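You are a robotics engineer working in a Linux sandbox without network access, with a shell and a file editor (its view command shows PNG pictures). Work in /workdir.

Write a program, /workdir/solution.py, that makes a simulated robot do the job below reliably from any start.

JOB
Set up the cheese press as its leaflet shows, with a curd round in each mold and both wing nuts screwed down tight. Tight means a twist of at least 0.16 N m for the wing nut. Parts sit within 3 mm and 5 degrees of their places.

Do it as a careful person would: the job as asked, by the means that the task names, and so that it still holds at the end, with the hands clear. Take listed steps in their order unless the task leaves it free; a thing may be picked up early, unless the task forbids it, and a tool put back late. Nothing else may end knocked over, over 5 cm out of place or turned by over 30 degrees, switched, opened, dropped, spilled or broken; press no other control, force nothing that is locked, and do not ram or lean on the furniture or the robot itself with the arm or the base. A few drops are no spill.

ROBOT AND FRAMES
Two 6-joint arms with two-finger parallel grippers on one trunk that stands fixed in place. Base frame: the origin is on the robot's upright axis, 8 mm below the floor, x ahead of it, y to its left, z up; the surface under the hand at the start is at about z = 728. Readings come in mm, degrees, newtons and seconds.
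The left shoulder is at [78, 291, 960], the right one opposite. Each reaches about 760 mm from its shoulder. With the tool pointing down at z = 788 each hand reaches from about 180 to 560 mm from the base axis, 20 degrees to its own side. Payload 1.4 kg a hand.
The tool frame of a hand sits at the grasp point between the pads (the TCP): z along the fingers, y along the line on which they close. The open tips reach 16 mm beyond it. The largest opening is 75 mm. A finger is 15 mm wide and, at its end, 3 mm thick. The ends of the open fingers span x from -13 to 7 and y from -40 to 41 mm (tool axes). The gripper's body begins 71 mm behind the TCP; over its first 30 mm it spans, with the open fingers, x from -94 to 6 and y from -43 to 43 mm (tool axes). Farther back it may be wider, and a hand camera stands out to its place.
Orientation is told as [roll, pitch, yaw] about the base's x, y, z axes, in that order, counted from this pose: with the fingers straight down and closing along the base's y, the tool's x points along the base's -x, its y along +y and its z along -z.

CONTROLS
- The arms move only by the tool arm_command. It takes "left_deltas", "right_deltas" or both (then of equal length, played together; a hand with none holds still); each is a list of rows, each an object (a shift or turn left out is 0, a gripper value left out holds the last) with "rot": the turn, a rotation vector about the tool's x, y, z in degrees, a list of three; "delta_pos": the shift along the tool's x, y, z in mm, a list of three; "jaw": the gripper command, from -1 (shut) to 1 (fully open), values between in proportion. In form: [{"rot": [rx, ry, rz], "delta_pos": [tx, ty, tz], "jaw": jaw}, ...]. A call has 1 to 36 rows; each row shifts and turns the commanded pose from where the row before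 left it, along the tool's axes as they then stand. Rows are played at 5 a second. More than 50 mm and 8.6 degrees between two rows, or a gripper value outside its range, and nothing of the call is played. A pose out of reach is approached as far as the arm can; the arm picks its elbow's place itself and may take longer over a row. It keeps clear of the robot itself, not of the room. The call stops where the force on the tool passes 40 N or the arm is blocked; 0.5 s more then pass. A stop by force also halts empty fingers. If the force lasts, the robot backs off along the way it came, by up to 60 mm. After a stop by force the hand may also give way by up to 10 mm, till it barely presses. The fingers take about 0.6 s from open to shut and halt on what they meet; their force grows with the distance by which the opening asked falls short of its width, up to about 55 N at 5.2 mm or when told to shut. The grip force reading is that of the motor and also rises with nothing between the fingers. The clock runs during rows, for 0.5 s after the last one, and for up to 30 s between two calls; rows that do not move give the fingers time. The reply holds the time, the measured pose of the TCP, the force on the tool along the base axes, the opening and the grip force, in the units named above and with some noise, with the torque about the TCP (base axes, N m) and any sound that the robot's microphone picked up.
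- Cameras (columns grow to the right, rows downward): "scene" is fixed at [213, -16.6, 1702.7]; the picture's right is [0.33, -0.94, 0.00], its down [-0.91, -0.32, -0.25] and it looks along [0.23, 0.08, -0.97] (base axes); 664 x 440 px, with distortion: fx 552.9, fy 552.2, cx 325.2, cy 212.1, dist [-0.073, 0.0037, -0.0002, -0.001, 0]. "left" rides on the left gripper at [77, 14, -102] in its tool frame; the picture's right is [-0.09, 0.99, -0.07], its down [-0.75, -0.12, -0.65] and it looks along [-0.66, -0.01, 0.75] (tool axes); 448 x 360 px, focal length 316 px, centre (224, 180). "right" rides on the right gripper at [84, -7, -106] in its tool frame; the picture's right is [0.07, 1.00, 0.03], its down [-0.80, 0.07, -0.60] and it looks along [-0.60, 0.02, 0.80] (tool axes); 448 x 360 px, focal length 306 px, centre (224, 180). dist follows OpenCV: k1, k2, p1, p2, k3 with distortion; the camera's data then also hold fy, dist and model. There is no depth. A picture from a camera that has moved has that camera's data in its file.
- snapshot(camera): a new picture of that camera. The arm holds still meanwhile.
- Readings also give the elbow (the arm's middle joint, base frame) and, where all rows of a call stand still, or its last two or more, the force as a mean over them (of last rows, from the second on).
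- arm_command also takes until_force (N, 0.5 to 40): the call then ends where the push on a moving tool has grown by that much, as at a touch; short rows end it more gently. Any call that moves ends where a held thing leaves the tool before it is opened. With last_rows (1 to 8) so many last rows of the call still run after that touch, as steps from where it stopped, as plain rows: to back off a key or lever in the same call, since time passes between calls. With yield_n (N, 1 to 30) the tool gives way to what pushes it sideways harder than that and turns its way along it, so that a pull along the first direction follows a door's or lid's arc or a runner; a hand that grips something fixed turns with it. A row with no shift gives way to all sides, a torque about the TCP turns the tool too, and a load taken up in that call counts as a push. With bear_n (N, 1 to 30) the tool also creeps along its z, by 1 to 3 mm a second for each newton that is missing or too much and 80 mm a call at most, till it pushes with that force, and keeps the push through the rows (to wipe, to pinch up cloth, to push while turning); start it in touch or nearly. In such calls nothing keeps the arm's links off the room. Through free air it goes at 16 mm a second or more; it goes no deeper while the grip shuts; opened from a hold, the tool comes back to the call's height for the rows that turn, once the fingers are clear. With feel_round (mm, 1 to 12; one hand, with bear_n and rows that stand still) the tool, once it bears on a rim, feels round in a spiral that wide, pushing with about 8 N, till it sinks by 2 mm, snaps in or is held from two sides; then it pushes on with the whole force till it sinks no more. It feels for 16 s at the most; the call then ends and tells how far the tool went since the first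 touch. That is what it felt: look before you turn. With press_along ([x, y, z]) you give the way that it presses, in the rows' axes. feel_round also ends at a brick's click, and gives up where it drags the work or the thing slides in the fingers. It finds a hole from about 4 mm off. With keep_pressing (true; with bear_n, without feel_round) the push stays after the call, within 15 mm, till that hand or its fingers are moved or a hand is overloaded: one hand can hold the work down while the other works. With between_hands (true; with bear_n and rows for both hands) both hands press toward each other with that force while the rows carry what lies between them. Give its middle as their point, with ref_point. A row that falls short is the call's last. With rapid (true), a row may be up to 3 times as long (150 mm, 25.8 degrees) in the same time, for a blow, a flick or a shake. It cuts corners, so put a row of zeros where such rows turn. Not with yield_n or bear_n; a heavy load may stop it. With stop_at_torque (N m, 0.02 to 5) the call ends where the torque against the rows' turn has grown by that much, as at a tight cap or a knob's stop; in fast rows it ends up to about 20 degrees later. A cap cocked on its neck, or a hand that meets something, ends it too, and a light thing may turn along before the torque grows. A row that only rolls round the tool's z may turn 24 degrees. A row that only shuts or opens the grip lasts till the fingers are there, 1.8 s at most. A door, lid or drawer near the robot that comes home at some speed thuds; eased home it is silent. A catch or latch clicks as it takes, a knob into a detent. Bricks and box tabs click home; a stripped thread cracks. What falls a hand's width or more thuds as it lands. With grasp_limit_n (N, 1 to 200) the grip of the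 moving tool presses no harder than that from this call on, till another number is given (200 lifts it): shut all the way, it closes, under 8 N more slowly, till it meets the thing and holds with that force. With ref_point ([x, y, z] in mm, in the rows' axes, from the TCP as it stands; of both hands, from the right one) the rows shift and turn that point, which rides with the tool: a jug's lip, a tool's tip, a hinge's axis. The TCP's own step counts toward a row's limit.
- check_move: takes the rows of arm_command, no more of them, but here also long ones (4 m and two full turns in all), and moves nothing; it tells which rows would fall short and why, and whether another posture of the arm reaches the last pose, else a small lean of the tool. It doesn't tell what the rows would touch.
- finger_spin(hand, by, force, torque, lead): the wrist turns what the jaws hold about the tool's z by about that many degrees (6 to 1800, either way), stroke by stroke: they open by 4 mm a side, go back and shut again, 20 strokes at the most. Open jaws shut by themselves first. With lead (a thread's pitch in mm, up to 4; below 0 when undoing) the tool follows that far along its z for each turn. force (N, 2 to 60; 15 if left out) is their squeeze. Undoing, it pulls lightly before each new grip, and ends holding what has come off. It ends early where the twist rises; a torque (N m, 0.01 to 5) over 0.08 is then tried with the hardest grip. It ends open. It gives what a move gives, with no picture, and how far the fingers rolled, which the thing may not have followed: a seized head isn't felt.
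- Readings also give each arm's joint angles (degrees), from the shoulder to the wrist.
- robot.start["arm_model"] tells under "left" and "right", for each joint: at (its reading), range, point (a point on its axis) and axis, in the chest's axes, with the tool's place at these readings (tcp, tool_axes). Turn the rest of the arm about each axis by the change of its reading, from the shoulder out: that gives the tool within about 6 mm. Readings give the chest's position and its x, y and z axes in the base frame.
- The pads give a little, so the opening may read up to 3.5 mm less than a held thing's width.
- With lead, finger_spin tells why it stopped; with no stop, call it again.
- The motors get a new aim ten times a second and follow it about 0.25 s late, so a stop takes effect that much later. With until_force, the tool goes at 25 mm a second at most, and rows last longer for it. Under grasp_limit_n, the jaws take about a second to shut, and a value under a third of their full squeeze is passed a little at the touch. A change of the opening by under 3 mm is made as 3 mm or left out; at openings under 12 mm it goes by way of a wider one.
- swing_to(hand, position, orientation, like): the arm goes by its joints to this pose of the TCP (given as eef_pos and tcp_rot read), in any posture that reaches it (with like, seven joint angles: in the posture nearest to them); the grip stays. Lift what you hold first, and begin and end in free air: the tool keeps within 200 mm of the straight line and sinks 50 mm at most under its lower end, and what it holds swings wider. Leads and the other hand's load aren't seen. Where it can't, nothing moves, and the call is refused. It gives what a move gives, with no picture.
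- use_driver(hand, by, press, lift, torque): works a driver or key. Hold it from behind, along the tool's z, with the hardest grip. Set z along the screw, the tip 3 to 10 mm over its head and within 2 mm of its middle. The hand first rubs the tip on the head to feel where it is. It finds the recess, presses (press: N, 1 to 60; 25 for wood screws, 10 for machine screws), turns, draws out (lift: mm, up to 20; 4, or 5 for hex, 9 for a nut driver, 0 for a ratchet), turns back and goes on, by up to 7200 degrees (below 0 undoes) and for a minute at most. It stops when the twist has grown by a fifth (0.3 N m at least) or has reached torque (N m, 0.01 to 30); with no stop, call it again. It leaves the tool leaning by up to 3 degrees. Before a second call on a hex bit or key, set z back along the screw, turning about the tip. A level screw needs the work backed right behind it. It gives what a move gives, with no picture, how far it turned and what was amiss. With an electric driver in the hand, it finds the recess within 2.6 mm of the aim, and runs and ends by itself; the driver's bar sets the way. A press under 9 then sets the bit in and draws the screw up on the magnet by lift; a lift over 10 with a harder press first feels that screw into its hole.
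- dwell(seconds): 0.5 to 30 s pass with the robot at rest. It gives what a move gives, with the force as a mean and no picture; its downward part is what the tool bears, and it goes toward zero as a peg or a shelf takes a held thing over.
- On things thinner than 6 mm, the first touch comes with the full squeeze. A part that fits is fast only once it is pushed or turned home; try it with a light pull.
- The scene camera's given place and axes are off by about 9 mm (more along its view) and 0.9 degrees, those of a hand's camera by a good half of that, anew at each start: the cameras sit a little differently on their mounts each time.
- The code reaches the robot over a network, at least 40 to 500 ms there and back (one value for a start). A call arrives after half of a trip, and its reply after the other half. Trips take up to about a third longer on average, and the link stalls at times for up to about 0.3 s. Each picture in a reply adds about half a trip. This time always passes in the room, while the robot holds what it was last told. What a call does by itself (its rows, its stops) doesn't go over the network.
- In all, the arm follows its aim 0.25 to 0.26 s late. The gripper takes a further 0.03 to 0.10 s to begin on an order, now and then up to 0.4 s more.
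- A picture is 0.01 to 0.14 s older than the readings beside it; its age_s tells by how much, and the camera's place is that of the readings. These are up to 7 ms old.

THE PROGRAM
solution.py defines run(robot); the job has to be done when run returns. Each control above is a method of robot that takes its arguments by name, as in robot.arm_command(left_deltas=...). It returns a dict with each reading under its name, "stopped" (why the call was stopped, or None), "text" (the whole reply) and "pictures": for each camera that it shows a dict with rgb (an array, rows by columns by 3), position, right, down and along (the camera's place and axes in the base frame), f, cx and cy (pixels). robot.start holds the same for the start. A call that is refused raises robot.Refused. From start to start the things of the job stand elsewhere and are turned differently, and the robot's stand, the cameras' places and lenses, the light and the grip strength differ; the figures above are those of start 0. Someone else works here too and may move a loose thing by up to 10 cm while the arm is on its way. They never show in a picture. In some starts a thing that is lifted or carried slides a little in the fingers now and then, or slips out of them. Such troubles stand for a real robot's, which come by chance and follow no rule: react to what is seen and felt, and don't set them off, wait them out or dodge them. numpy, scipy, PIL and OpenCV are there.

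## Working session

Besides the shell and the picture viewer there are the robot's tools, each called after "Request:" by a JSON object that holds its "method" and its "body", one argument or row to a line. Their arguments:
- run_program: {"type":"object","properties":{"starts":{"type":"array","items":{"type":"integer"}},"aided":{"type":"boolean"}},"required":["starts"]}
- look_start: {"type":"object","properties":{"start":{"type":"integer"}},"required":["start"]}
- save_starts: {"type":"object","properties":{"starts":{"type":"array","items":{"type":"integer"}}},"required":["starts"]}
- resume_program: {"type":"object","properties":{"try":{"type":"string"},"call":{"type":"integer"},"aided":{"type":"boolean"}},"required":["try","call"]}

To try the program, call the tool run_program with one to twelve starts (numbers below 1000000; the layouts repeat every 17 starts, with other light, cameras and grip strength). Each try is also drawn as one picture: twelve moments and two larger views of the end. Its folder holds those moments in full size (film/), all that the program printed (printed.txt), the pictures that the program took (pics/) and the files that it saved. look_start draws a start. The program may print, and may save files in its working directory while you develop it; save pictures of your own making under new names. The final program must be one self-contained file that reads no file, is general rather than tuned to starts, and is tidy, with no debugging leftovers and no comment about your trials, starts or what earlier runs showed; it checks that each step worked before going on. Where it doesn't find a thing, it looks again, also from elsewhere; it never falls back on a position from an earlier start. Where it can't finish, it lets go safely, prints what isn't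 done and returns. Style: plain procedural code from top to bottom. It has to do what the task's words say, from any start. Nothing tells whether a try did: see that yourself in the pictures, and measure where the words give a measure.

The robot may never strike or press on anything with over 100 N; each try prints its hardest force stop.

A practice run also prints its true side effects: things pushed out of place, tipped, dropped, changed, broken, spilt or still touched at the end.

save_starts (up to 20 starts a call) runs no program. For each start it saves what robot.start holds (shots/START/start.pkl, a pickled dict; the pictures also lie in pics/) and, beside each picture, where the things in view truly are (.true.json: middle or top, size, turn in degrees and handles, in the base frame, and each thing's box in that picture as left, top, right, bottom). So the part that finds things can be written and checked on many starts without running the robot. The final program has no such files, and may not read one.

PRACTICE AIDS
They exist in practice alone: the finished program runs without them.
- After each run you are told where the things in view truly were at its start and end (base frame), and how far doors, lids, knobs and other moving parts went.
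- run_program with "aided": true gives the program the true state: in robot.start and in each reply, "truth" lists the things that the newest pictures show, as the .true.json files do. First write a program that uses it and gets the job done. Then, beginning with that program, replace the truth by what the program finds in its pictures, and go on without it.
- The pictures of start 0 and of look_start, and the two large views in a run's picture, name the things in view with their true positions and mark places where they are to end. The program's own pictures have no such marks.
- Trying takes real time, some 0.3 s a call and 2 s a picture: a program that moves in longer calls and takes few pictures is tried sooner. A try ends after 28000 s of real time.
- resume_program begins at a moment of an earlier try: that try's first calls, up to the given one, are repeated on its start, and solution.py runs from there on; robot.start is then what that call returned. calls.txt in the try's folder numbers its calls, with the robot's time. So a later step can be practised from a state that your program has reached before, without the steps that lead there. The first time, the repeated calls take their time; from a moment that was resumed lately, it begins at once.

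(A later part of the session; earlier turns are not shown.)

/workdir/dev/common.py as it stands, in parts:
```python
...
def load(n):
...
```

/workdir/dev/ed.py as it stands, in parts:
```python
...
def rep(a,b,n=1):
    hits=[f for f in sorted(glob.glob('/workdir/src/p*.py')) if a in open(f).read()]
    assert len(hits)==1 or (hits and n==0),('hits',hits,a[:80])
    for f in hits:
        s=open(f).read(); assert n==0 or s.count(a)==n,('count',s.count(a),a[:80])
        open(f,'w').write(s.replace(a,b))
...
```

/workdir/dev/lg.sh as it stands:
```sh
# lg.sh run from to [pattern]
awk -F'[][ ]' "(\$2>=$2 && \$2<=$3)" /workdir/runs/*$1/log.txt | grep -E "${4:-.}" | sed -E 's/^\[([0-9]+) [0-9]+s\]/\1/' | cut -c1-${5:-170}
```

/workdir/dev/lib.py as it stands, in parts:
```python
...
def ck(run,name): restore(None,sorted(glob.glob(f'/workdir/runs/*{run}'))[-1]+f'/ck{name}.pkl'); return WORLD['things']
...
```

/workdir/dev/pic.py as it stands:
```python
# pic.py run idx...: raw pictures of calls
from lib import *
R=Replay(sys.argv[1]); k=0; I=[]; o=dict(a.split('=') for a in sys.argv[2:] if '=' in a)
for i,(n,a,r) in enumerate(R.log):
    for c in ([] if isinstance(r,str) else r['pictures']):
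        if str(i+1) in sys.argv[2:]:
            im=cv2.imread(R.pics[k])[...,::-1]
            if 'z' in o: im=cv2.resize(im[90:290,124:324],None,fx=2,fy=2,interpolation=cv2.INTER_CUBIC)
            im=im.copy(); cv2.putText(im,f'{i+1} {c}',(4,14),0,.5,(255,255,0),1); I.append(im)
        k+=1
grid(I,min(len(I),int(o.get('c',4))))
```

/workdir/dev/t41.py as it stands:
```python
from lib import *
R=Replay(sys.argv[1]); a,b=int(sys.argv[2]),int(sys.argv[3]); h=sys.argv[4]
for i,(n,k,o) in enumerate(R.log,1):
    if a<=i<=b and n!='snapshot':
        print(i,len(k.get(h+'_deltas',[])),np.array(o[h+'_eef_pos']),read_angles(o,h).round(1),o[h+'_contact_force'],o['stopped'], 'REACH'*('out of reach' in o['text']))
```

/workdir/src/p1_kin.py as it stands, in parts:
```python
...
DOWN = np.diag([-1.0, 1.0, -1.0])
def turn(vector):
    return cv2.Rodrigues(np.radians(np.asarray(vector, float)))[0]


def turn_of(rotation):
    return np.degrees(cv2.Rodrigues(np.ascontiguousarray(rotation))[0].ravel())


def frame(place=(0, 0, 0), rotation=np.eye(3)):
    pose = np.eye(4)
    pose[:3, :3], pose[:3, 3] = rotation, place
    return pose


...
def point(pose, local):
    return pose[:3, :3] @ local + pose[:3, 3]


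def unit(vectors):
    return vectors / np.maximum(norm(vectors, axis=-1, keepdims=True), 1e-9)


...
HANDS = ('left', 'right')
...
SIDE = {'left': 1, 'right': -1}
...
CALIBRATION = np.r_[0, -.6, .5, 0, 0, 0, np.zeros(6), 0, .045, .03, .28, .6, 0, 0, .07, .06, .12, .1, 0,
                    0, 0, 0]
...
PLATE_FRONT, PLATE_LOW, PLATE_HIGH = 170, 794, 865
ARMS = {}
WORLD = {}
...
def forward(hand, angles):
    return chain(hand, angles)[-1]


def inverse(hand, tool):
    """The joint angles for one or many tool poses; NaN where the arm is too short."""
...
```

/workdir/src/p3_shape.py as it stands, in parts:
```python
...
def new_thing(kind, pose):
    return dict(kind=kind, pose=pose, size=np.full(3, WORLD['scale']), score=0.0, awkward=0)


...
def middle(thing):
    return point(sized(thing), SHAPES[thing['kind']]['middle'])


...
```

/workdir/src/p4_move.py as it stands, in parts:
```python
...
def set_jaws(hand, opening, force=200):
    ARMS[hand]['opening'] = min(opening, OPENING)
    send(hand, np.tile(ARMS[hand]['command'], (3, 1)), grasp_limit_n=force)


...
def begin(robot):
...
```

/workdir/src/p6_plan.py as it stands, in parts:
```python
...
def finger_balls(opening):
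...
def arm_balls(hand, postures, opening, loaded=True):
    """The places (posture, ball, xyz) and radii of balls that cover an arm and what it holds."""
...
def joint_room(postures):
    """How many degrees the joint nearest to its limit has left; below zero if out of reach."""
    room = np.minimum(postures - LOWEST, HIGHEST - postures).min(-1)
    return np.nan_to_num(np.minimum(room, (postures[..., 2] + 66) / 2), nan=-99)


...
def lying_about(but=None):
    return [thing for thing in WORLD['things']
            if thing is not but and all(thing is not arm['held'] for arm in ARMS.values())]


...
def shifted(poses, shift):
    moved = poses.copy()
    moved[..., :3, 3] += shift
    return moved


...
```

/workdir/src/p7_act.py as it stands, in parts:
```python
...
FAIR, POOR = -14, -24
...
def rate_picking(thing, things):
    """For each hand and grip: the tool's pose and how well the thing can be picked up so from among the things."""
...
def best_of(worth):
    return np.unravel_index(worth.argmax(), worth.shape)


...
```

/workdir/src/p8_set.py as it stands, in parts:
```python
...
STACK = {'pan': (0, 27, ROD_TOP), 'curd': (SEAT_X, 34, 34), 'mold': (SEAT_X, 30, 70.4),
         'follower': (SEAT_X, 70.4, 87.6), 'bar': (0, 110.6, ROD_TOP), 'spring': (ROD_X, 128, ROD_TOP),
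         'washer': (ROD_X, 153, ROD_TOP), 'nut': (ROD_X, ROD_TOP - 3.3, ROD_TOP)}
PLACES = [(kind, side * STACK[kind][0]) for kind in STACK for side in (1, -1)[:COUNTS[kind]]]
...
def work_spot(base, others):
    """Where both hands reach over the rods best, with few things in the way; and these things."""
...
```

View /workdir/dev/v.png

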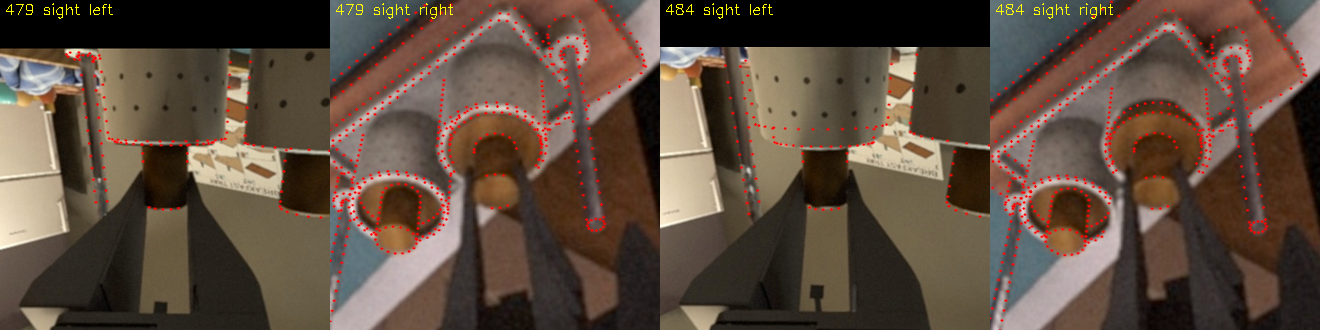

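```bash
cd /workdir/dev && python t41.py 027_start123 476 497 left
```

```text
476 2 [333.9   0.9 841.4] [ -52.2   18.5   61.  -144.7   12.1    2.2] [0.2, -0.8, 1.3] None 
477 7 [334.    1.7 826. ] [ -52.1   23.    61.4 -149.7   12.     1.9] [-0.6, -1.4, 3.3] None 
480 4 [335.3   2.6 817.2] [ -52.2   26.4   61.6 -154.    12.7    1.9] [-0.1, -0.3, 3.0] None 
481 3 [336.9   1.1 833.3] [ -52.1   22.9   62.  -152.3   12.7    1.8] [1.9, -2.1, -3.7] None 
482 8 [342.4  -3.8 831.2] [ -52.2   26.2   61.3 -157.1   13.2    1.5] [-2.4, 1.3, 4.6] None 
485 4 [334.9   2.  831.7] [ -52.6   23.7   62.7 -154.5   13.3    1.5] [2.4, -0.8, -3.6] None 
486 8 [335.9   3.1 820.1] [ -52.7   28.    62.8 -159.3   14.1    1.5] [1.1, 0.4, 2.3] None 
489 5 [336.4  -2.4 834.5] [ -53.2   23.4   61.6 -152.8   14.3    1.1] [0.5, 1.7, -2.4] None 
490 8 [332.8   1.6 817.2] [ -53.5   27.1   62.  -155.7   14.9    1. ] [0.5, -0.4, 2.4] None 
493 3 [333.7  -2.7 835. ] [ -53.5   22.8   61.8 -152.2   14.3    1.7] [0.1, 0.9, -2.2] None 
494 8 [335.3  -9.  831.6] [ -53.7   26.2   61.6 -157.6   14.     2. ] [-1.6, 2.8, 4.9] None 
497 4 [331.   -0.5 829.5] [ -53.3   23.7   62.4 -153.2   14.     3.3] [1.8, -1.8, -3.4] None 
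```

```bash
cd /workdir/dev && bash lg.sh 027_start123 520 700 'STEP|MISHAP|review|SET' 170 | head -20; sed -n '/^def detect/,$p' ../src/p5_find.py; cat logf.py build.py
```

```text
583 review [0.9 2.8 0.4] 0.60
593 SET follower 33.80 [0.88 -0.02 0.08] 2.12 0.39 [0.32 0.42 0.41 0.43] [50 45 45 45]
593 SET follower -33.80 [0.23 0.93 0.14] 0.49 0.08 [0.11 0.08 0.05 0.08] [39 48 54 47]
593 SET mold -33.80 [-2.5 -1.2 0.5] 1.95 0.44 [0.44 0.42 0.49 0.42] [73 93 92 91]
593 SET curd -33.80 [0.7 -2.3 -0.3] 0.58 0.14 [0.01 0.18 0.15 0.17] [38 79 78 73]
593 SET pan 0 [0.72 0.53 -0.34] 0.67 0.32 [0.35 0.29 0.34 0.29] [217 204 266 171]
593 STEP 10 ('curd', -33.8)
593 MISHAP no curd is to be seen
647 review [0.87 0.05 -0.23] 0.58
657 SET follower 33.80 [0.27 -0.57 0.07] 1.69 0.38 [0.32 0.39 0.39 0.44] [51 45 45 43]
657 SET curd -33.80 [-0.1 -1.6 0.3] 0.70 0.14 [0.02 0.21 0.14 0.13] [39 80 81 72]
657 SET pan 0 [0.74 0.31 -0.45] 0.12 0.32 [0.34 0.31 0.32 0.31] [216 251 268 162]
657 STEP 11 ('curd', -33.8)
657 MISHAP no curd is to be seen
def detect(kind, views, area, others, strict=1.0):
    """The things of a kind that the views show in an area of the plan, the likeliest first.

    strict tells how much a place has to have the kind's colour to be tried.
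    """
    height = {'nut': 7, 'follower': 12}.get(kind, min(SHAPES[kind]['middle'][2], 22))
    points = at_height(PLAN, ground(PLAN) + height)
    tones = tones_at(views, points)
    breadth = {'base': 22, 'pan': 16, 'bar': 7, 'curd': 7, 'mold': 8, 'follower': 6}.get(kind, 2)
    likely = area & (ndimage.gaussian_filter(share(likeness(kind, tones), tones), breadth / CELL)
                     > strict * (0.35 if breadth == 2 else 0.55))
    for other in others:
        likely[likely] = distance(other, points[likely]) > 3
    cells, rough = PLAN[likely], []
    tiles = np.unique(cells // 60, axis=0, return_inverse=True)[1].ravel()
    for tile in np.unique(tiles):
        near = best_views(views, points[likely][tiles == tile].mean(0), 6)
        rough += guesses(kind, cells[tiles == tile], near) if near else []
    rough = sorted(rough, key=lambda thing: -thing['score'])[:20]
    for thing in rough:
        near = best_views(views, middle(thing), 10)
        thing['rough'] = thing['score']
        fit([thing], [freedom(6, 3, 8, 10, WORLD['doubt'])], near, CLOSE, others=others)
        thing['colour'] = coloured_right(thing, near)
        thing['worth'] = (thing['score'] + thing['rough']) / 2 * min(1, 0.4 + thing['colour'])
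        thing['views'] = near[:6]
    found = []
    for thing in sorted(rough, key=lambda thing: -thing['worth']):
        if not overlap(thing, [*others, *found]):
            found.append(thing)
    return found


SHOWN=[]
def log(*a,show=None):
    R=WORLD.get('robot'); i=R.__dict__.get('i',len(R.log)) if R else 0
    line=' '.join(['[%d %.0fs]'%(i,R.clock if R else 0)]+[('['+' '.join(('%.1f' if abs(x).max()>1 and x.dtype.kind=='f' else '%.2f' if x.dtype.kind=='f' else '%d')%y for y in x.ravel())+']') if isinstance(x,np.ndarray) else '%.2f'%x if isinstance(x,float) else str(x) for x in a])
    if R and 'i' not in R.__dict__: open('log.txt','a').write(line+'\n')
    elif not WORLD.get('quiet'): print(line,flush=True)
    if show and R: SHOWN.append((i,a[0],[dict({k:v[k] for k in('f','centre','hand','tool','width','other')},pose=v.get('fitted',v['pose']),jpg=cv2.imencode('.jpg',v['rgb'],[1,97])[1]) for v in show[0]],[{k:x for k,x in t.items() if k not in('views','rides')} for t in show[1]]))
# usage: build.py [dev files] [from=run_start:ck] [upto=n]
import glob,sys,re
o=dict(a.split('=') for a in sys.argv[1:] if '=' in a); X=[a for a in sys.argv[1:] if '=' not in a]
src=''.join(open(f).read() for f in sorted(glob.glob('/workdir/src/p*.py')))
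R=None
if 'from' in o:
    d,c=o['from'].split(':'); d=sorted(glob.glob('/workdir/runs/*'+d+'*'))[-1]; R=f'{d}/ck{c}.pkl'
    print(d,re.findall(r'ck%s=\d+'%c,open(d+'/log.txt').read()))
if X: src+=f'RESUME={R!r}; UPTO={o.get("upto",26)}; MISHAPS={o.get("mis",3)}\n'
for x in X: src+=open(f'/workdir/dev/{x}.py').read()+'\n\n'
src=src.rstrip('\n')+'\n'
compile(src,'solution.py','exec'); open('/workdir/solution.py','w').write(src); print(src.count('\n'),'lines')
```

```bash
cd /workdir/dev && cat ed.py; grep -n "PLATE" ../src/p[12]*.py; cat > t42.py <<'E'
from lib import *
import warnings; warnings.simplefilter('ignore')
for run in sys.argv[1:]:
    T=ck(run,1); base=T[0]
    for a in ARMS.values(): a.setdefault('tried',[])
    spot,inway=work_spot(base,lying_about(base)); print(run,spot[:3,3],[t['kind'] for t in inway],'board',WORLD['board']['pose'][:3,3])
    for t in T[1:]:
        if middle(t)[0]<240:
            earlier = PLACES[:[kind for kind, _ in PLACES].index(t['kind'])]
            parts = [new_thing(kind, spot @ frame([x, 0, STACK[kind][1]])) for kind, x in earlier]
            later = rate_picking(t, [t, dict(base, pose=spot), *parts])[1].max()
            tools,w=rate_picking(t,lying_about()); alone=rate_picking(t,[t])
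            print('  ',t['kind'],middle(t),'axis',t['pose'][:3,2],'later %.1f now %.1f alone %.1f'%(later,w.max(),alone[1].max()),alone[0][best_of(alone[1])][:3,2],alone[0][best_of(alone[1])][:3,0])
E
python t42.py 027_start122 026_start105; python pic.py 027_start122 2>&1 | tail -1; ls ../runs/027_start122/ ../runs | head -60
```

```text
import glob
def rep(a,b,n=1):
    hits=[f for f in sorted(glob.glob('/workdir/src/p*.py')) if a in open(f).read()]
    assert len(hits)==1 or (hits and n==0),('hits',hits,a[:80])
    for f in hits:
        s=open(f).read(); assert n==0 or s.count(a)==n,('count',s.count(a),a[:80])
        open(f,'w').write(s.replace(a,b))
def func(name,new):
    import re
    for f in sorted(glob.glob('/workdir/src/p*.py')):
        s=open(f).read(); m=re.search(r'^def %s\(.*?\n\n\n'%name,s,re.S|re.M)
        if m:
            open(f,'w').write(s[:m.start()]+(new.strip('\n')+'\n\n\n' if new else '')+s[m.end():]); return
    raise Exception('no '+name)
../src/p1_kin.py:87:PLATE_FRONT, PLATE_LOW, PLATE_HIGH = 170, 794, 865
../src/p2_cam.py:36:    part = (PLATE_HIGH - points[..., 2]) / np.maximum(eyes[..., 2] - points[..., 2], 1)
../src/p2_cam.py:37:    return (part > 0) & (part < 1) & (points[..., 0] + part * (eyes[..., 0] - points[..., 0]) < PLATE_FRONT)
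027_start122 [345.    15.   727.94] [] board [370.12  48.76 727.94]
   follower [ 186.88 -111.24  742.24] axis [-0.27 -0.01  0.96] later -6.9 now -14.1 alone -6.8 [-0.54 -0.19 -0.82] [-0.8  -0.18  0.57]
   spring [183.85 -23.98 724.31] axis [ 0.99  0.1  -0.03] later -inf now -inf alone -24.1 [-0.5  -0.1  -0.86] [-0.8  -0.32  0.5 ]
   washer [172.28 234.99 720.43] axis [-0.05  0.2   0.98] later -inf now -inf alone -58.7 [-0.42  0.28 -0.86] [-0.56  0.67  0.49]
026_start105 [345.    15.   730.72] [] board [367.99  48.51 730.72]
   follower [ 185.33 -111.55  745.5 ] axis [-0.26 -0.02  0.97] later -6.9 now -12.6 alone -6.8 [-0.55 -0.15 -0.82] [-0.8  -0.15  0.57]
   spring [182.06 -24.   727.07] axis [ 0.99  0.15 -0.04] later -inf now -49.2 alone -21.4 [-0.51 -0.02 -0.86] [-0.86  0.07  0.51]
   washer [171.87 233.39 723.83] axis [0.01 0.07 1.  ] later -19.6 now -34.8 alone -19.6 [-0.51  0.14 -0.85] [-0.82  0.24  0.53]
ZeroDivisionError: integer modulo by zero
../runs:
002_start1
003_start0
004_start0
006_start1
007_start1
007_start12
007_start15
007_start7
008_start15
009_start15
010_start102
010_start103
010_start104
010_start105
010_start106
010_start107
010_start108
010_start109
010_start110
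010_start111
010_start112
010_start113
011_start105
012_start105
013_start102
013_start108
013_start109
014_start102
014_start107
014_start109
015_start102
016_start102
017_start102
018_start102
019_start102
020_start102
021_start102
022_start102
023_start102
024_start102
024_start104
024_start107
024_start110
025_start114
025_start115
025_start116
025_start117
025_start118
026_start105
026_start106
026_start108
026_start109
027_start122
027_start123
027_start125
027_start126

../runs/027_start122/:
calls.txt
```

```bash
cd /workdir/dev && sed -n 75,182p ../src/p1_kin.py; cat rec.py ck.py x5.py
```

```text
LINK_MASSES = np.array([0, 1.47, 0.98, 0.47, 0.4, 0.7])
LINK_CENTRES = np.array([[0, 0, 0], [0, 0, 132], [120, 0, 54], [0, 0, -55], [0, 0, -5], [0, 0, -70]])
GEAR_LAG = np.array([0.13, 0.05, 0.04, 0.05, 0.06, 0.09])
# What an arm's calibration holds: joint zeros (6), the camera's shift and turn on its bracket
# (6), the joints' flex per N m (6) and play (6) under its weight, and its foot's shift (3).
CALIBRATION = np.r_[0, -.6, .5, 0, 0, 0, np.zeros(6), 0, .045, .03, .28, .6, 0, 0, .07, .06, .12, .1, 0,
                    0, 0, 0]
CALIBRATION_SPREAD = np.r_[1.2, .5, .5, 3, 3, 3, 4, 4, 8, .35, .35, .35,
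                           1e-3, .015, .02, .1, .3, 1e-3, 1e-3, .02, .02, .05, .04, 1e-3, 3, 3, 3]
JOINT_SCATTER = np.array([0.1, 0.04, 0.04, 0.05, 0.08, 0.12])

# The plate that the arms stand on juts out over the table.
PLATE_FRONT, PLATE_LOW, PLATE_HIGH = 170, 794, 865

ARMS = {}
WORLD = {}


def shoulder(hand):
    return np.array([60, 300 * SIDE[hand], 960.1])


def chain(hand, angles, foot=np.eye(4)):
    """The poses of the six links and of the tool, for one or many sets of joint angles."""
    angles = np.radians(angles)
    pose, poses = foot @ frame(shoulder(hand)), []
    for joint, axis in enumerate(JOINT_AXES):
        a, b = (axis + 1) % 3, (axis + 2) % 3
        step = np.zeros(angles.shape[:-1] + (4, 4)) + np.eye(4)
        step[..., a, a] = step[..., b, b] = np.cos(angles[..., joint])
        step[..., b, a] = np.sin(angles[..., joint])
        step[..., a, b] = -step[..., b, a]
        poses.append(pose @ step)
        pose = poses[-1] @ frame(LINKS[joint])
    return poses + [pose @ frame(rotation=DOWN)]


def forward(hand, angles):
    return chain(hand, angles)[-1]


def inverse(hand, tool):
    """The joint angles for one or many tool poses; NaN where the arm is too short."""
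    rotation = tool[..., :3, :3] @ DOWN
    wrist = tool[..., :3, 3] - rotation @ LINKS[5] - shoulder(hand)
    swing = np.arctan2(wrist[..., 1], wrist[..., 0])
    c, s = np.cos(swing)[..., None], np.sin(swing)[..., None]
    out = c * rotation[..., 0, :] + s * rotation[..., 1, :]
    across = c * rotation[..., 1, :] - s * rotation[..., 0, :]
    pitch = np.arctan2(out[..., 2], rotation[..., 2, 2])
    x = np.hypot(wrist[..., 0], wrist[..., 1]) - LINKS[0, 0] - LINKS[3, 2] * np.sin(pitch)
    z = wrist[..., 2] - LINKS[3, 2] * np.cos(pitch)
    upper, fore = norm(LINKS[1]), norm(LINKS[2])
    cosine = (x * x + z * z - upper ** 2 - fore ** 2) / (2 * upper * fore)
    bend = np.arccos(np.where(abs(cosine) <= 1, cosine, np.nan))
    lift = np.arctan2(x, z) - np.arctan2(fore * np.sin(bend), upper + fore * cosine)
    elbow = bend - np.arctan2(LINKS[2, 0], LINKS[2, 2])
    return np.degrees(np.stack([swing, lift, elbow, pitch - lift - elbow,
                                -np.arcsin(np.clip(across[..., 2], -1, 1)),
                                np.arctan2(across[..., 0], across[..., 1])], -1))


def jacobian(links, place):
    """Shift of a point on the tool (mm) and turn of the tool (degrees) per degree of each joint."""
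    axes = np.array([link[:3, axis] for link, axis in zip(links, JOINT_AXES)])
    arms = place - np.array([link[:3, 3] for link in links[:6]])
    return np.vstack([np.radians(cross(axes, arms)).T, axes.T])


def joint_error_terms(hand, angles):
    """The matrix that turns a calibration into true minus read joint angles at this posture."""
    links = chain(hand, angles)
    torque = np.zeros(6)
    for k in range(1, 6):
        rise = jacobian(links, point(links[k], LINK_CENTRES[k]))[2, :k + 1]
        torque[:k + 1] -= 9.81e-3 * LINK_MASSES[k] * np.degrees(rise)
    return np.hstack([np.eye(6), np.zeros((6, 6)), np.diag(torque), np.diag(np.tanh(torque / 0.05)), np.zeros((6, 3))])


def foot_error(hand):
    return WORLD['level'] @ frame(ARMS[hand]['calibration'][24:27])


def true_angles(hand, read, way=0):
    return read + joint_error_terms(hand, read) @ ARMS[hand]['calibration'] - GEAR_LAG * way


def motor_angles(hand, true):
    guess = true - ARMS[hand]['calibration'][:6]
    return guess + true - true_angles(hand, guess)


def read_pose(reply, hand):
    roll, pitch, yaw = reply[hand + '_tcp_rot']
    return frame(reply[hand + '_eef_pos'], turn(Z * yaw) @ turn(Y * pitch) @ turn(X * roll) @ DOWN)


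def read_angles(reply, hand):
    """The motors' angles, made finer than their rounding with the help of the tool's reading."""
    j, side = reply[hand + '_joint angles'], SIDE[hand]
    angles = np.array([-side * j[0], j[1], j[3] - 90, j[4] - 90, side * (j[5] - 90), side * j[6]])
    links = chain(hand, angles)
    place = links[-1][:3, 3]
    slope = jacobian(links, place)[:3]
    return angles + slope.T @ np.linalg.solve(slope @ slope.T + 4 * np.eye(3),
                                              reply[hand + '_eef_pos'] - place)


import pickle as _pk, time as _time, traceback as _tb
np.set_printoptions(precision=2,suppress=True,linewidth=200)
class Rec:
    def __init__(s,r):
        s.r=r; s.start=r.start; s.Refused=r.Refused; s.log=[]; s.clock=0; s.truth=r.start.get('truth'); s.wait=0
    def __getattr__(s,name):
        def call(**k):
            t=_time.time()
            try: out=getattr(s.r,name)(**k)
            except s.r.Refused as e:
                s.log.append((name,k,str(e))); print('REFUSED',name,e); raise
            s.wait+=_time.time()-t
            o=dict(out); o['pictures']={c:{a:b for a,b in p.items() if a!='rgb'} for c,p in out.get('pictures',{}).items()}
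            s.log.append((name,k,o)); s.clock=out.get('clock',s.clock); s.last=out; s.truth=out.get('truth') or s.truth
            extra=[l for l in out['text'].split('\n') if not l.startswith(('left_','right_','chest','clock','truth'))]
            extra=' | '.join(extra)
            if name not in('snapshot','check_move') and (out['stopped'] or any(w in extra for w in ('reach','leant','sound','heard','felt','feel','roll'))): print('   [%d %.0fs]'%(len(s.log),s.clock),name,extra[:400])
            return out
        return call
_run=run
def run(robot):
    R=Rec(robot); t=_time.time()
    try: _run(R)
    except Exception: _tb.print_exc(file=__import__('sys').stdout)
    finally:
        _pk.dump((robot.start,R.log),open('rec.pkl','wb')); _pk.dump(SHOWN,open('shown.pkl','wb')); print('real %.0f s, robot %.0f s'%(_time.time()-t,R.wait))
import pickle as _pk
def _allviews():
    return {id(v):v for t in WORLD['things'] for v in t.get('views',[])}.values()
def checkpoint(name):
    R=WORLD['robot']
    if 'i' in R.__dict__: return
    keep=[(v,{k:v.pop(k) for k in ('looks','colour','edges','bins') if k in v}) for v in _allviews()]
    WORLD['calls']=WORLD.get('calls0',0)+len(R.log)
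    _pk.dump((ARMS,{k:x for k,x in WORLD.items() if k not in('robot','survey')}),open(f'ck{name}.pkl','wb'))
    if not __import__('os').path.exists('survey.pkl'): _pk.dump([{k:v[k] for k in ('hand','f','centre','angles','way','slack','spots','looks','pose','jacobian')} for v in WORLD['survey']] if not keep or all('looks' in v for v in WORLD['survey']) else [dict({k:v[k] for k in ('hand','f','centre','angles','way','slack','spots','pose','jacobian')},looks=v['looks'] if 'looks' in v else [d for u,d in keep if u is v][0]['looks']) for v in WORLD['survey']],open('survey.pkl','wb'))
    for v,d in keep: v.update(d)
    log(f'ck{name}={WORLD["calls"]}')
def restore(robot,path):
    A,W=_pk.load(open(path,'rb')); ARMS.update(A); WORLD.update(W,robot=robot,calls0=W.get('calls',142 if 'next' in W and W['next']==1 else 52))
    for v in _allviews(): 'angles' in v and prepare_view(v)
    for a in ARMS.values(): a.setdefault('ahead',[]); a.setdefault('load',0)
    for a in ARMS.values(): a.setdefault('tried',[])
    sp=__import__('os').path.dirname(path)+'/survey.pkl'
    if __import__('os').path.exists(sp): WORLD['survey']=_pk.load(open(sp,'rb'))
    WORLD.setdefault('to_clutter',ndimage.distance_transform_edt(WORLD['clutter']<25)*CELL)
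    WORLD.setdefault('base',None); WORLD.setdefault('chance',np.random.default_rng(0))
def startup(robot):
    begin(robot); V=survey(); calibrate(V)
    for v in V: prepare_view(v)
    find_board(V); take_stock(V); note(robot.last if 'left_eef_pos' in robot.last else robot.start)
    log('stock %.3f'%WORLD['scale'],' '.join(t['kind'][:3]+str(int(100*t['worth'])) for t in WORLD['things']))
def tr(kind,near=None):
    names={'nut':'wing nut','base':'press base','washer':'thick washer','bar':'pressure bar'}
    T=[t for t in WORLD['robot'].truth if t['name']==names[kind]]
    if near is not None: T=sorted(T,key=lambda t:norm(t['centre']-near))[:1]
    return [(*map(int,t['centre']),int(t['yaw']),t['tilt'],{k:x for k,x in t.items() if k not in('name','centre','yaw','tilt','size','foot_top_z')}) for t in T]
_NAMES={'press base':'base','drip pan':'pan','pressure bar':'bar','curd round':'curd','cheese mold':'mold','wooden follower':'follower','blue spring':'spring','thick washer':'washer','wing nut':'nut'}
def run(robot):
    if RESUME: restore(robot,RESUME)
    else:
        begin(robot); first_look(); WORLD['step']=0
        log('stock %.3f'%WORLD['scale'],' '.join(t['kind'][:3]+str(int(100*t['worth'])) for t in WORLD['things'])); checkpoint(0)
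    mishaps=0
    while undone() and mishaps<MISHAPS and WORLD['step']<UPTO:
        log('STEP',WORLD['step']+1,undone()[0] if WORLD['base'] else 'base')
        if not succeeds(next_step):
            mishaps+=1; print('at step',WORLD['step']+1,undone()[0])
            if mishaps<MISHAPS: succeeds(recover)
        WORLD['step']+=1; checkpoint(WORLD['step'])
    if WORLD['step']<UPTO: clear_hands()
    print('undone',len(undone()),undone()[:1])
```

```bash
cd /workdir/dev && cat > probe.py <<'E'
def plate_gap(hand,postures,opening=30):
    P,r=arm_balls(hand,postures,opening,False); x,y,z=np.moveaxis(P,-1,0)
    return (np.hypot(np.maximum(x-PLATE_FRONT,0),z-np.clip(z,PLATE_LOW,PLATE_HIGH))-r)
def run(robot):
    import pickle
    begin(robot); g=np.random.default_rng(1); out=[]
    for h in HANDS: ARMS[h]['calibration']=CALIBRATION*0; set_jaws(h,30)
    while len(out)<600:
        h=HANDS[g.integers(2)]; s=SIDE[h]
        T=frame([g.uniform(150,260),s*g.uniform(-60,380),g.uniform(715,790)],turn(Y*g.uniform(-10,40))@turn(X*g.uniform(-25,25))@turn(Z*g.uniform(0,360))@DOWN)
        a=np.radians(g.uniform(0,90)); d=np.array([np.cos(a),0,np.sin(a)])
        Ts=np.array([shifted(T,d*k) for k in np.arange(66,-1,-2.)]); Q=inverse(h,Ts)
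        if not (joint_room(Q)>0).all(): continue
        G=plate_gap(h,Q).min(1)
        if G[0]<22 or G[-1]>-14: continue
        far=shifted(Ts[0],np.array([60,0,60.]))
        if not joint_room(inverse(h,far))>0: far=shifted(Ts[0],np.array([10,0,10.]))
        poses=np.array([forward(h,ARMS[h]['command']),far,*Ts])
        rows=[dict(delta_pos=st[:3,3].round(4).tolist(),rot=turn_of(st[:3,:3]).round(4).tolist()) for st in inv(poses[:-1])@poses[1:]]
        try: r=robot.check_move(**{h+'_deltas':rows}); t=r['text']
        except robot.Refused as e: t='REFUSED '+str(e)
        out.append((h,Ts,t))
    pickle.dump((out,ARMS),open('probe.pkl','wb'))
    for o in out[:3]: print(o[2][:600])
E
python build.py logf probe
```

```text
2230 lines
```

Request:
{"method": "run_program", "body": {
  "starts": [122],
  "aided": true
}}

```text
start 122: the program ran to its end; ended at 257 s after 602 calls; force stops 0; side effects: none; picture: runs/028_start122/film.png
truly, at the start (base frame, mm): press base middle [504.0, 45.0, 818.0], turned -68.0 degrees; drip pan middle [330.0, 30.0, 744.0], turned 92.0 degrees; pressure bar middle [256.0, 52.0, 742.0], turned 93.0 degrees; curd round middle [277.0, 253.0, 752.0], turned 2.0 degrees; cheese mold middle [554.0, 217.0, 756.0], turned -12.0 degrees; wooden follower middle [300.0, -128.0, 754.0], turned 52.0 degrees; blue spring middle [181.0, -24.0, 730.0], turned -83.0 degrees; thick washer middle [171.0, 233.0, 727.0], turned -32.0 degrees; curd round middle [399.0, 189.0, 752.0], turned 73.0 degrees; cheese mold middle [524.0, -192.0, 762.0], turned -99.0 degrees; wooden follower middle [184.0, -112.0, 747.0], turned 87.0 degrees; blue spring middle [262.0, -102.0, 746.0], turned -92.0 degrees; thick washer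 middle [267.0, -171.0, 738.0], turned -131.0 degrees; wing nut middle [543.0, 284.0, 730.0], turned -102.0 degrees; wing nut middle [302.0, -180.0, 742.0], turned 94.0 degrees; napkin middle [294.0, -336.0, 743.0], its own corners [[360.0, -265.0, 727.0], [203.0, -277.0, 738.0], [253.0, -408.0, 727.0], [383.0, -416.0, 730.0]], 26% lying open
truly, at the end (base frame, mm): press base middle [504.0, 45.0, 818.0], turned -68.0 degrees; drip pan middle [330.0, 30.0, 744.0], turned 92.0 degrees; pressure bar middle [256.0, 52.0, 742.0], turned 93.0 degrees; curd round middle [277.0, 253.0, 752.0], turned 2.0 degrees; cheese mold middle [554.0, 217.0, 756.0], turned -12.0 degrees; wooden follower middle [300.0, -128.0, 754.0], turned 52.0 degrees; blue spring middle [181.0, -24.0, 730.0], turned -83.0 degrees; thick washer middle [171.0, 233.0, 727.0], turned -32.0 degrees; curd round middle [399.0, 189.0, 752.0], turned 73.0 degrees; cheese mold middle [524.0, -192.0, 762.0], turned -99.0 degrees; wooden follower middle [184.0, -112.0, 747.0], turned 87.0 degrees; blue spring middle [262.0, -102.0, 746.0], turned -92.0 degrees; thick washer middle [267.0, -171.0, 738.0], turned -131.0 degrees; wing nut middle [543.0, 284.0, 730.0], turned -102.0 degrees; wing nut middle [302.0, -180.0, 742.0], turned 94.0 degrees; napkin middle [294.0, -336.0, 743.0], its own corners [[360.0, -265.0, 727.0], [203.0, -277.0, 738.0], [253.0, -408.0, 727.0], [383.0, -416.0, 730.0]], 26% lying open
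left hand would fall short: row 35 (row 35: the arm would meet the robot's body; short by 3.0 mm and 0.0 degrees; no clear posture reaches the last pose from here; it does with the tool turned by [7.0, 13.0, -2.0] degrees about the base axes)
right hand would fall short: row 26, 27, 28, 29, 30, 31, 32, 33, 34, 35 (row 26: the arm would meet the robot's body; short by 4.0 mm and 0.0 degrees; no clear posture reaches the last pose from here; it does with the tool turned by [5.0, 14.0, -2.0] degrees about the base axes)
left hand would fall short: row 28, 29, 30, 31, 32, 33, 34, 35 (row 28: the arm would meet the robot's body; short by 4.0 mm and 0.0 degrees; no clear posture reaches the last pose from here; it does with the tool turned by [6.0, 14.0, 0.0] degrees about the base axes)
```

```bash
cd /workdir/dev && cat > t43.py <<'E'
from lib import *
import re,collections
out,A=pickle.load(open('/workdir/runs/028_start122/probe.pkl','rb')); ARMS.update(A)
print(collections.Counter(re.sub(r'[-\d., \[\]]+',' ',t)[:90] for h,T,t in out).most_common(6))
D=[]
for h,Ts,t in out:
    m=re.search(r'\(row (\d+): the arm would meet the robot.s body; short by ([\d.]+)',t)
    if not m: continue
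    k=int(m[1])-2
    if k<1: continue
    d=unit((Ts[0]-Ts[1])[:3,3]); T=shifted(Ts[k],d*float(m[2])); D.append((h,T,d))
    
print(len(D)); pickle.dump(D,open('cache/probe.pkl','wb'))
nf=len(finger_balls(30)); names=['finger']*nf+['cam']+['up']*2+['fore']*5+['wr']*4+['body']*3+['plate']*25+['brk']*4
G=collections.defaultdict(list)
for h,T,d in D:
    P,r=arm_balls(h,inverse(h,T),30,False); x,y,z=P.T
    g=np.hypot(np.maximum(x-PLATE_FRONT,0),z-np.clip(z,PLATE_LOW,PLATE_HIGH))+np.minimum(np.maximum(x-PLATE_FRONT,z-PLATE_HIGH),0)*(z>PLATE_LOW)-r; k=g.argmin()
    G[names[k],'front' if z[k]<865 else 'top' if x[k]<170 else 'edge'].append((g[k],*P[k]))
for k,v in sorted(G.items()): v=np.array(v); print(k,len(v),np.percentile(v[:,0],[0,10,50,90,100]))
E
python t43.py
```

```text
[("left hand would fall short: row (row : the arm would meet the robot's body; short by mm an", 231), ("right hand would fall short: row (row : the arm would meet the robot's body; short by mm a", 208), ('every row is in reach', 122), ('right hand would fall short: row (row : the arm would meet the other arm; short by mm and ', 26), ('left hand would fall short: row (row : the arm would meet the other arm; short by mm and d', 11), ('right hand would fall short: row (row : joint at its end ( is at the shoulder); short by m', 1)]
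438
('cam', 'edge') 3 [-19.28 -19.22 -18.98 -11.21  -9.27]
('cam', 'front') 104 [-24.81 -21.89 -16.32  -8.11  -4.85]
('cam', 'top') 53 [-19.91 -19.3  -15.8  -12.13  -7.44]
('finger', 'edge') 4 [-10.88 -10.48  -9.24  -8.49  -8.29]
('finger', 'front') 33 [-13.63 -10.05  -7.43  -3.04  -1.93]
('finger', 'top') 8 [-13.13 -12.6  -11.62  -9.83  -7.35]
('plate', 'edge') 32 [-15.04 -13.69  -9.23  -3.03  26.82]
('plate', 'front') 197 [-23.1  -17.97 -13.6   -7.82  20.87]
('plate', 'top') 3 [-13.74 -13.07 -10.39  -8.13  -7.56]
('wr', 'edge') 1 [-15.28 -15.28 -15.28 -15.28 -15.28]
```

```bash
cd /workdir/dev && cat >> t43.py <<'E'
print()
rows=[]
for h,T,d in D:
    P,r=arm_balls(h,inverse(h,T),30,False); x,y,z=P.T
    g=np.hypot(np.maximum(x-PLATE_FRONT,0),z-np.clip(z,PLATE_LOW,PLATE_HIGH))+np.minimum(np.maximum(x-PLATE_FRONT,z-PLATE_HIGH),0)*(z>PLATE_LOW)-r; k=g.argmin()
    g2=np.min([np.maximum(np.hypot(x - 60, abs(y) - 300) - 60, abs(z - 920) - 70),np.hypot(x + 40, np.maximum(abs(y) - 40, 0)) - 85],0)-r
    rows.append((g[k],names[k],h,P[k],point(inv(T),P[k]),g2.min()))
for r in sorted(rows,key=lambda r:-r[0])[:16]: print('%.1f'%r[0],r[1],r[2],r[3].round(),r[4].round(),'%.0f'%r[5])
for n in ('cam','plate','finger'):
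    v=np.array([(r[0],abs(r[3][1]),r[3][2]) for r in rows if r[1]==n])
    print(n,[ (a,int(np.median(v[(v[:,1]>=a)&(v[:,1]<a+60),0]))) for a in range(0,420,60) if ((v[:,1]>=a)&(v[:,1]<a+60)).any()],[ (a,int(np.median(v[(v[:,2]>=a)&(v[:,2]<a+20),0]))) for a in range(760,900,20) if ((v[:,2]>=a)&(v[:,2]<a+20)).any()])
ok=[]
for h,Ts,t in out:
    if t.startswith('every'):
        P,r=arm_balls(h,inverse(h,Ts[-1]),30,False); x,y,z=P.T
        g=np.hypot(np.maximum(x-PLATE_FRONT,0),z-np.clip(z,PLATE_LOW,PLATE_HIGH))+np.minimum(np.maximum(x-PLATE_FRONT,z-PLATE_HIGH),0)*(z>PLATE_LOW)-r; ok.append(g.min())
print(np.percentile(ok,[0,10,50,90]))
E
python t43.py | tail -21
```

```text
26.8 plate left [212. 207. 879.] [ -9. -38. -74.] -3
20.9 plate right [ 208. -323.  852.] [ -9. -38. -74.] -11
-0.9 plate left [181.  64. 877.] [-83. -38. -74.] 69
-1.9 finger left [181.  18. 861.] [-73. -28. -54.] 83
-2.6 finger left [181.  78. 859.] [ -8.  28. -54.] 43
-2.8 finger right [180. -41. 860.] [ -8. -28. -54.] 34
-2.9 plate left [182.  37. 872.] [-83. -19. -74.] 62
-2.9 plate left [179. 198. 876.] [-83. -38. -74.] 79
-3.0 finger right [ 177. -136.  799.] [ -5. -25. -30.] 68
-3.1 finger left [174.  -7. 802.] [ -2. -23. -18.] 49
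-3.6 finger right [ 180. -384.  854.] [-73. -28. -54.] 70
-3.9 plate right [ 183. -144.  808.] [ -9.  38. -74.] 46
-3.9 plate left [177. 149. 876.] [-83. -38. -74.] 93
-4.0 finger left [171. 183. 799.] [  0. -20.  -8.] 65
-4.2 plate left [175. -14. 877.] [-83. -38. -74.] 65
-4.5 finger left [176. 148. 800.] [ -5.  25. -30.] 71
cam [(0, -19), (60, -14), (120, -17), (180, -15), (240, -14), (300, -15), (360, -19)] [(800, -11), (820, -8), (840, -15), (860, -18)]
plate [(0, -12), (60, -11), (120, -11), (180, -13), (240, -14), (300, -13), (360, -12)] [(780, -17), (800, -14), (820, -13), (840, -13), (860, -10)]
finger [(0, -7), (60, -7), (120, -8), (180, -9), (240, -10), (300, -8), (360, -7)] [(780, -6), (800, -7), (840, -7), (860, -10)]
[-36.49 -21.91 -17.92 -14.48]
```

```bash
cd /workdir && cp -r src src_027 && cd dev && python - <<'E'
from ed import *
rep("PLATE_FRONT, PLATE_LOW, PLATE_HIGH = 170, 794, 865","PLATE_FRONT, PLATE_LOW, PLATE_HIGH = 161, 800, 856")
rep("part = (PLATE_HIGH - points[..., 2])","part = (PLATE_HIGH + 9 - points[..., 2])")
rep("points[..., 0]) < PLATE_FRONT)","points[..., 0]) < PLATE_FRONT + 9)")
E
cat >> t42.py <<'E'
            if w.max()<POOR:
                t0=time.time()
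                for o in lying_about(t):
                    if norm(middle(o)-middle(t))<200: print('       without',o['kind'],middle(o).round(),'%.1f'%rate_picking(t,lying_about(o))[1].max())
                print(time.time()-t0)
E
python t42.py 027_start122 026_start105
```

```text
027_start122 [345.    15.   727.94] [] board [370.12  48.76 727.94]
   follower [ 186.88 -111.24  742.24] axis [-0.27 -0.01  0.96] later -6.9 now -11.9 alone -6.7 [-0.47 -0.37 -0.8 ] [-0.74 -0.33  0.59]
   spring [183.85 -23.98 724.31] axis [ 0.99  0.1  -0.03] later -74.6 now -37.9 alone -20.0 [-0.52 -0.03 -0.85] [-0.85 -0.1   0.52]
       without base [344.  15. 813.] -23.2
       without bar [259.  53. 736.] -37.9
       without follower [ 303. -128.  748.] -37.9
       without follower [ 187. -111.  742.] -37.9
       without spring [ 265. -102.  740.] -37.9
       without washer [ 270. -170.  731.] -37.9
       without nut [ 304. -179.  736.] -37.9
13.519939661026001
   washer [172.28 234.99 720.43] axis [-0.05  0.2   0.98] later -22.8 now -39.4 alone -22.8 [-0.45  0.17 -0.87] [-0.73  0.49  0.48]
       without curd [280. 253. 747.] -28.0
0.6535520553588867
026_start105 [345.    15.   730.72] [] board [367.99  48.51 730.72]
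   follower [ 185.33 -111.55  745.5 ] axis [-0.26 -0.02  0.97] later -6.9 now -7.5 alone -6.7 [-0.49 -0.34 -0.8 ] [-0.75 -0.31  0.58]
   spring [182.06 -24.   727.07] axis [ 0.99  0.15 -0.04] later -43.6 now -28.4 alone -23.5 [-0.37 -0.09 -0.92] [-0.92 -0.13  0.38]
       without bar [257.  53. 739.] -23.5
       without follower [ 302. -128.  751.] -28.4
       without follower [ 185. -112.  745.] -28.4
       without spring [ 263. -102.  743.] -28.4
       without washer [ 268. -171.  734.] -28.4
       without nut [ 303. -177.  739.] -28.4
9.053235530853271
   washer [171.87 233.39 723.83] axis [0.01 0.07 1.  ] later -12.6 now -17.5 alone -12.6 [-0.34 -0.15 -0.93] [-0.91 -0.21  0.37]
```

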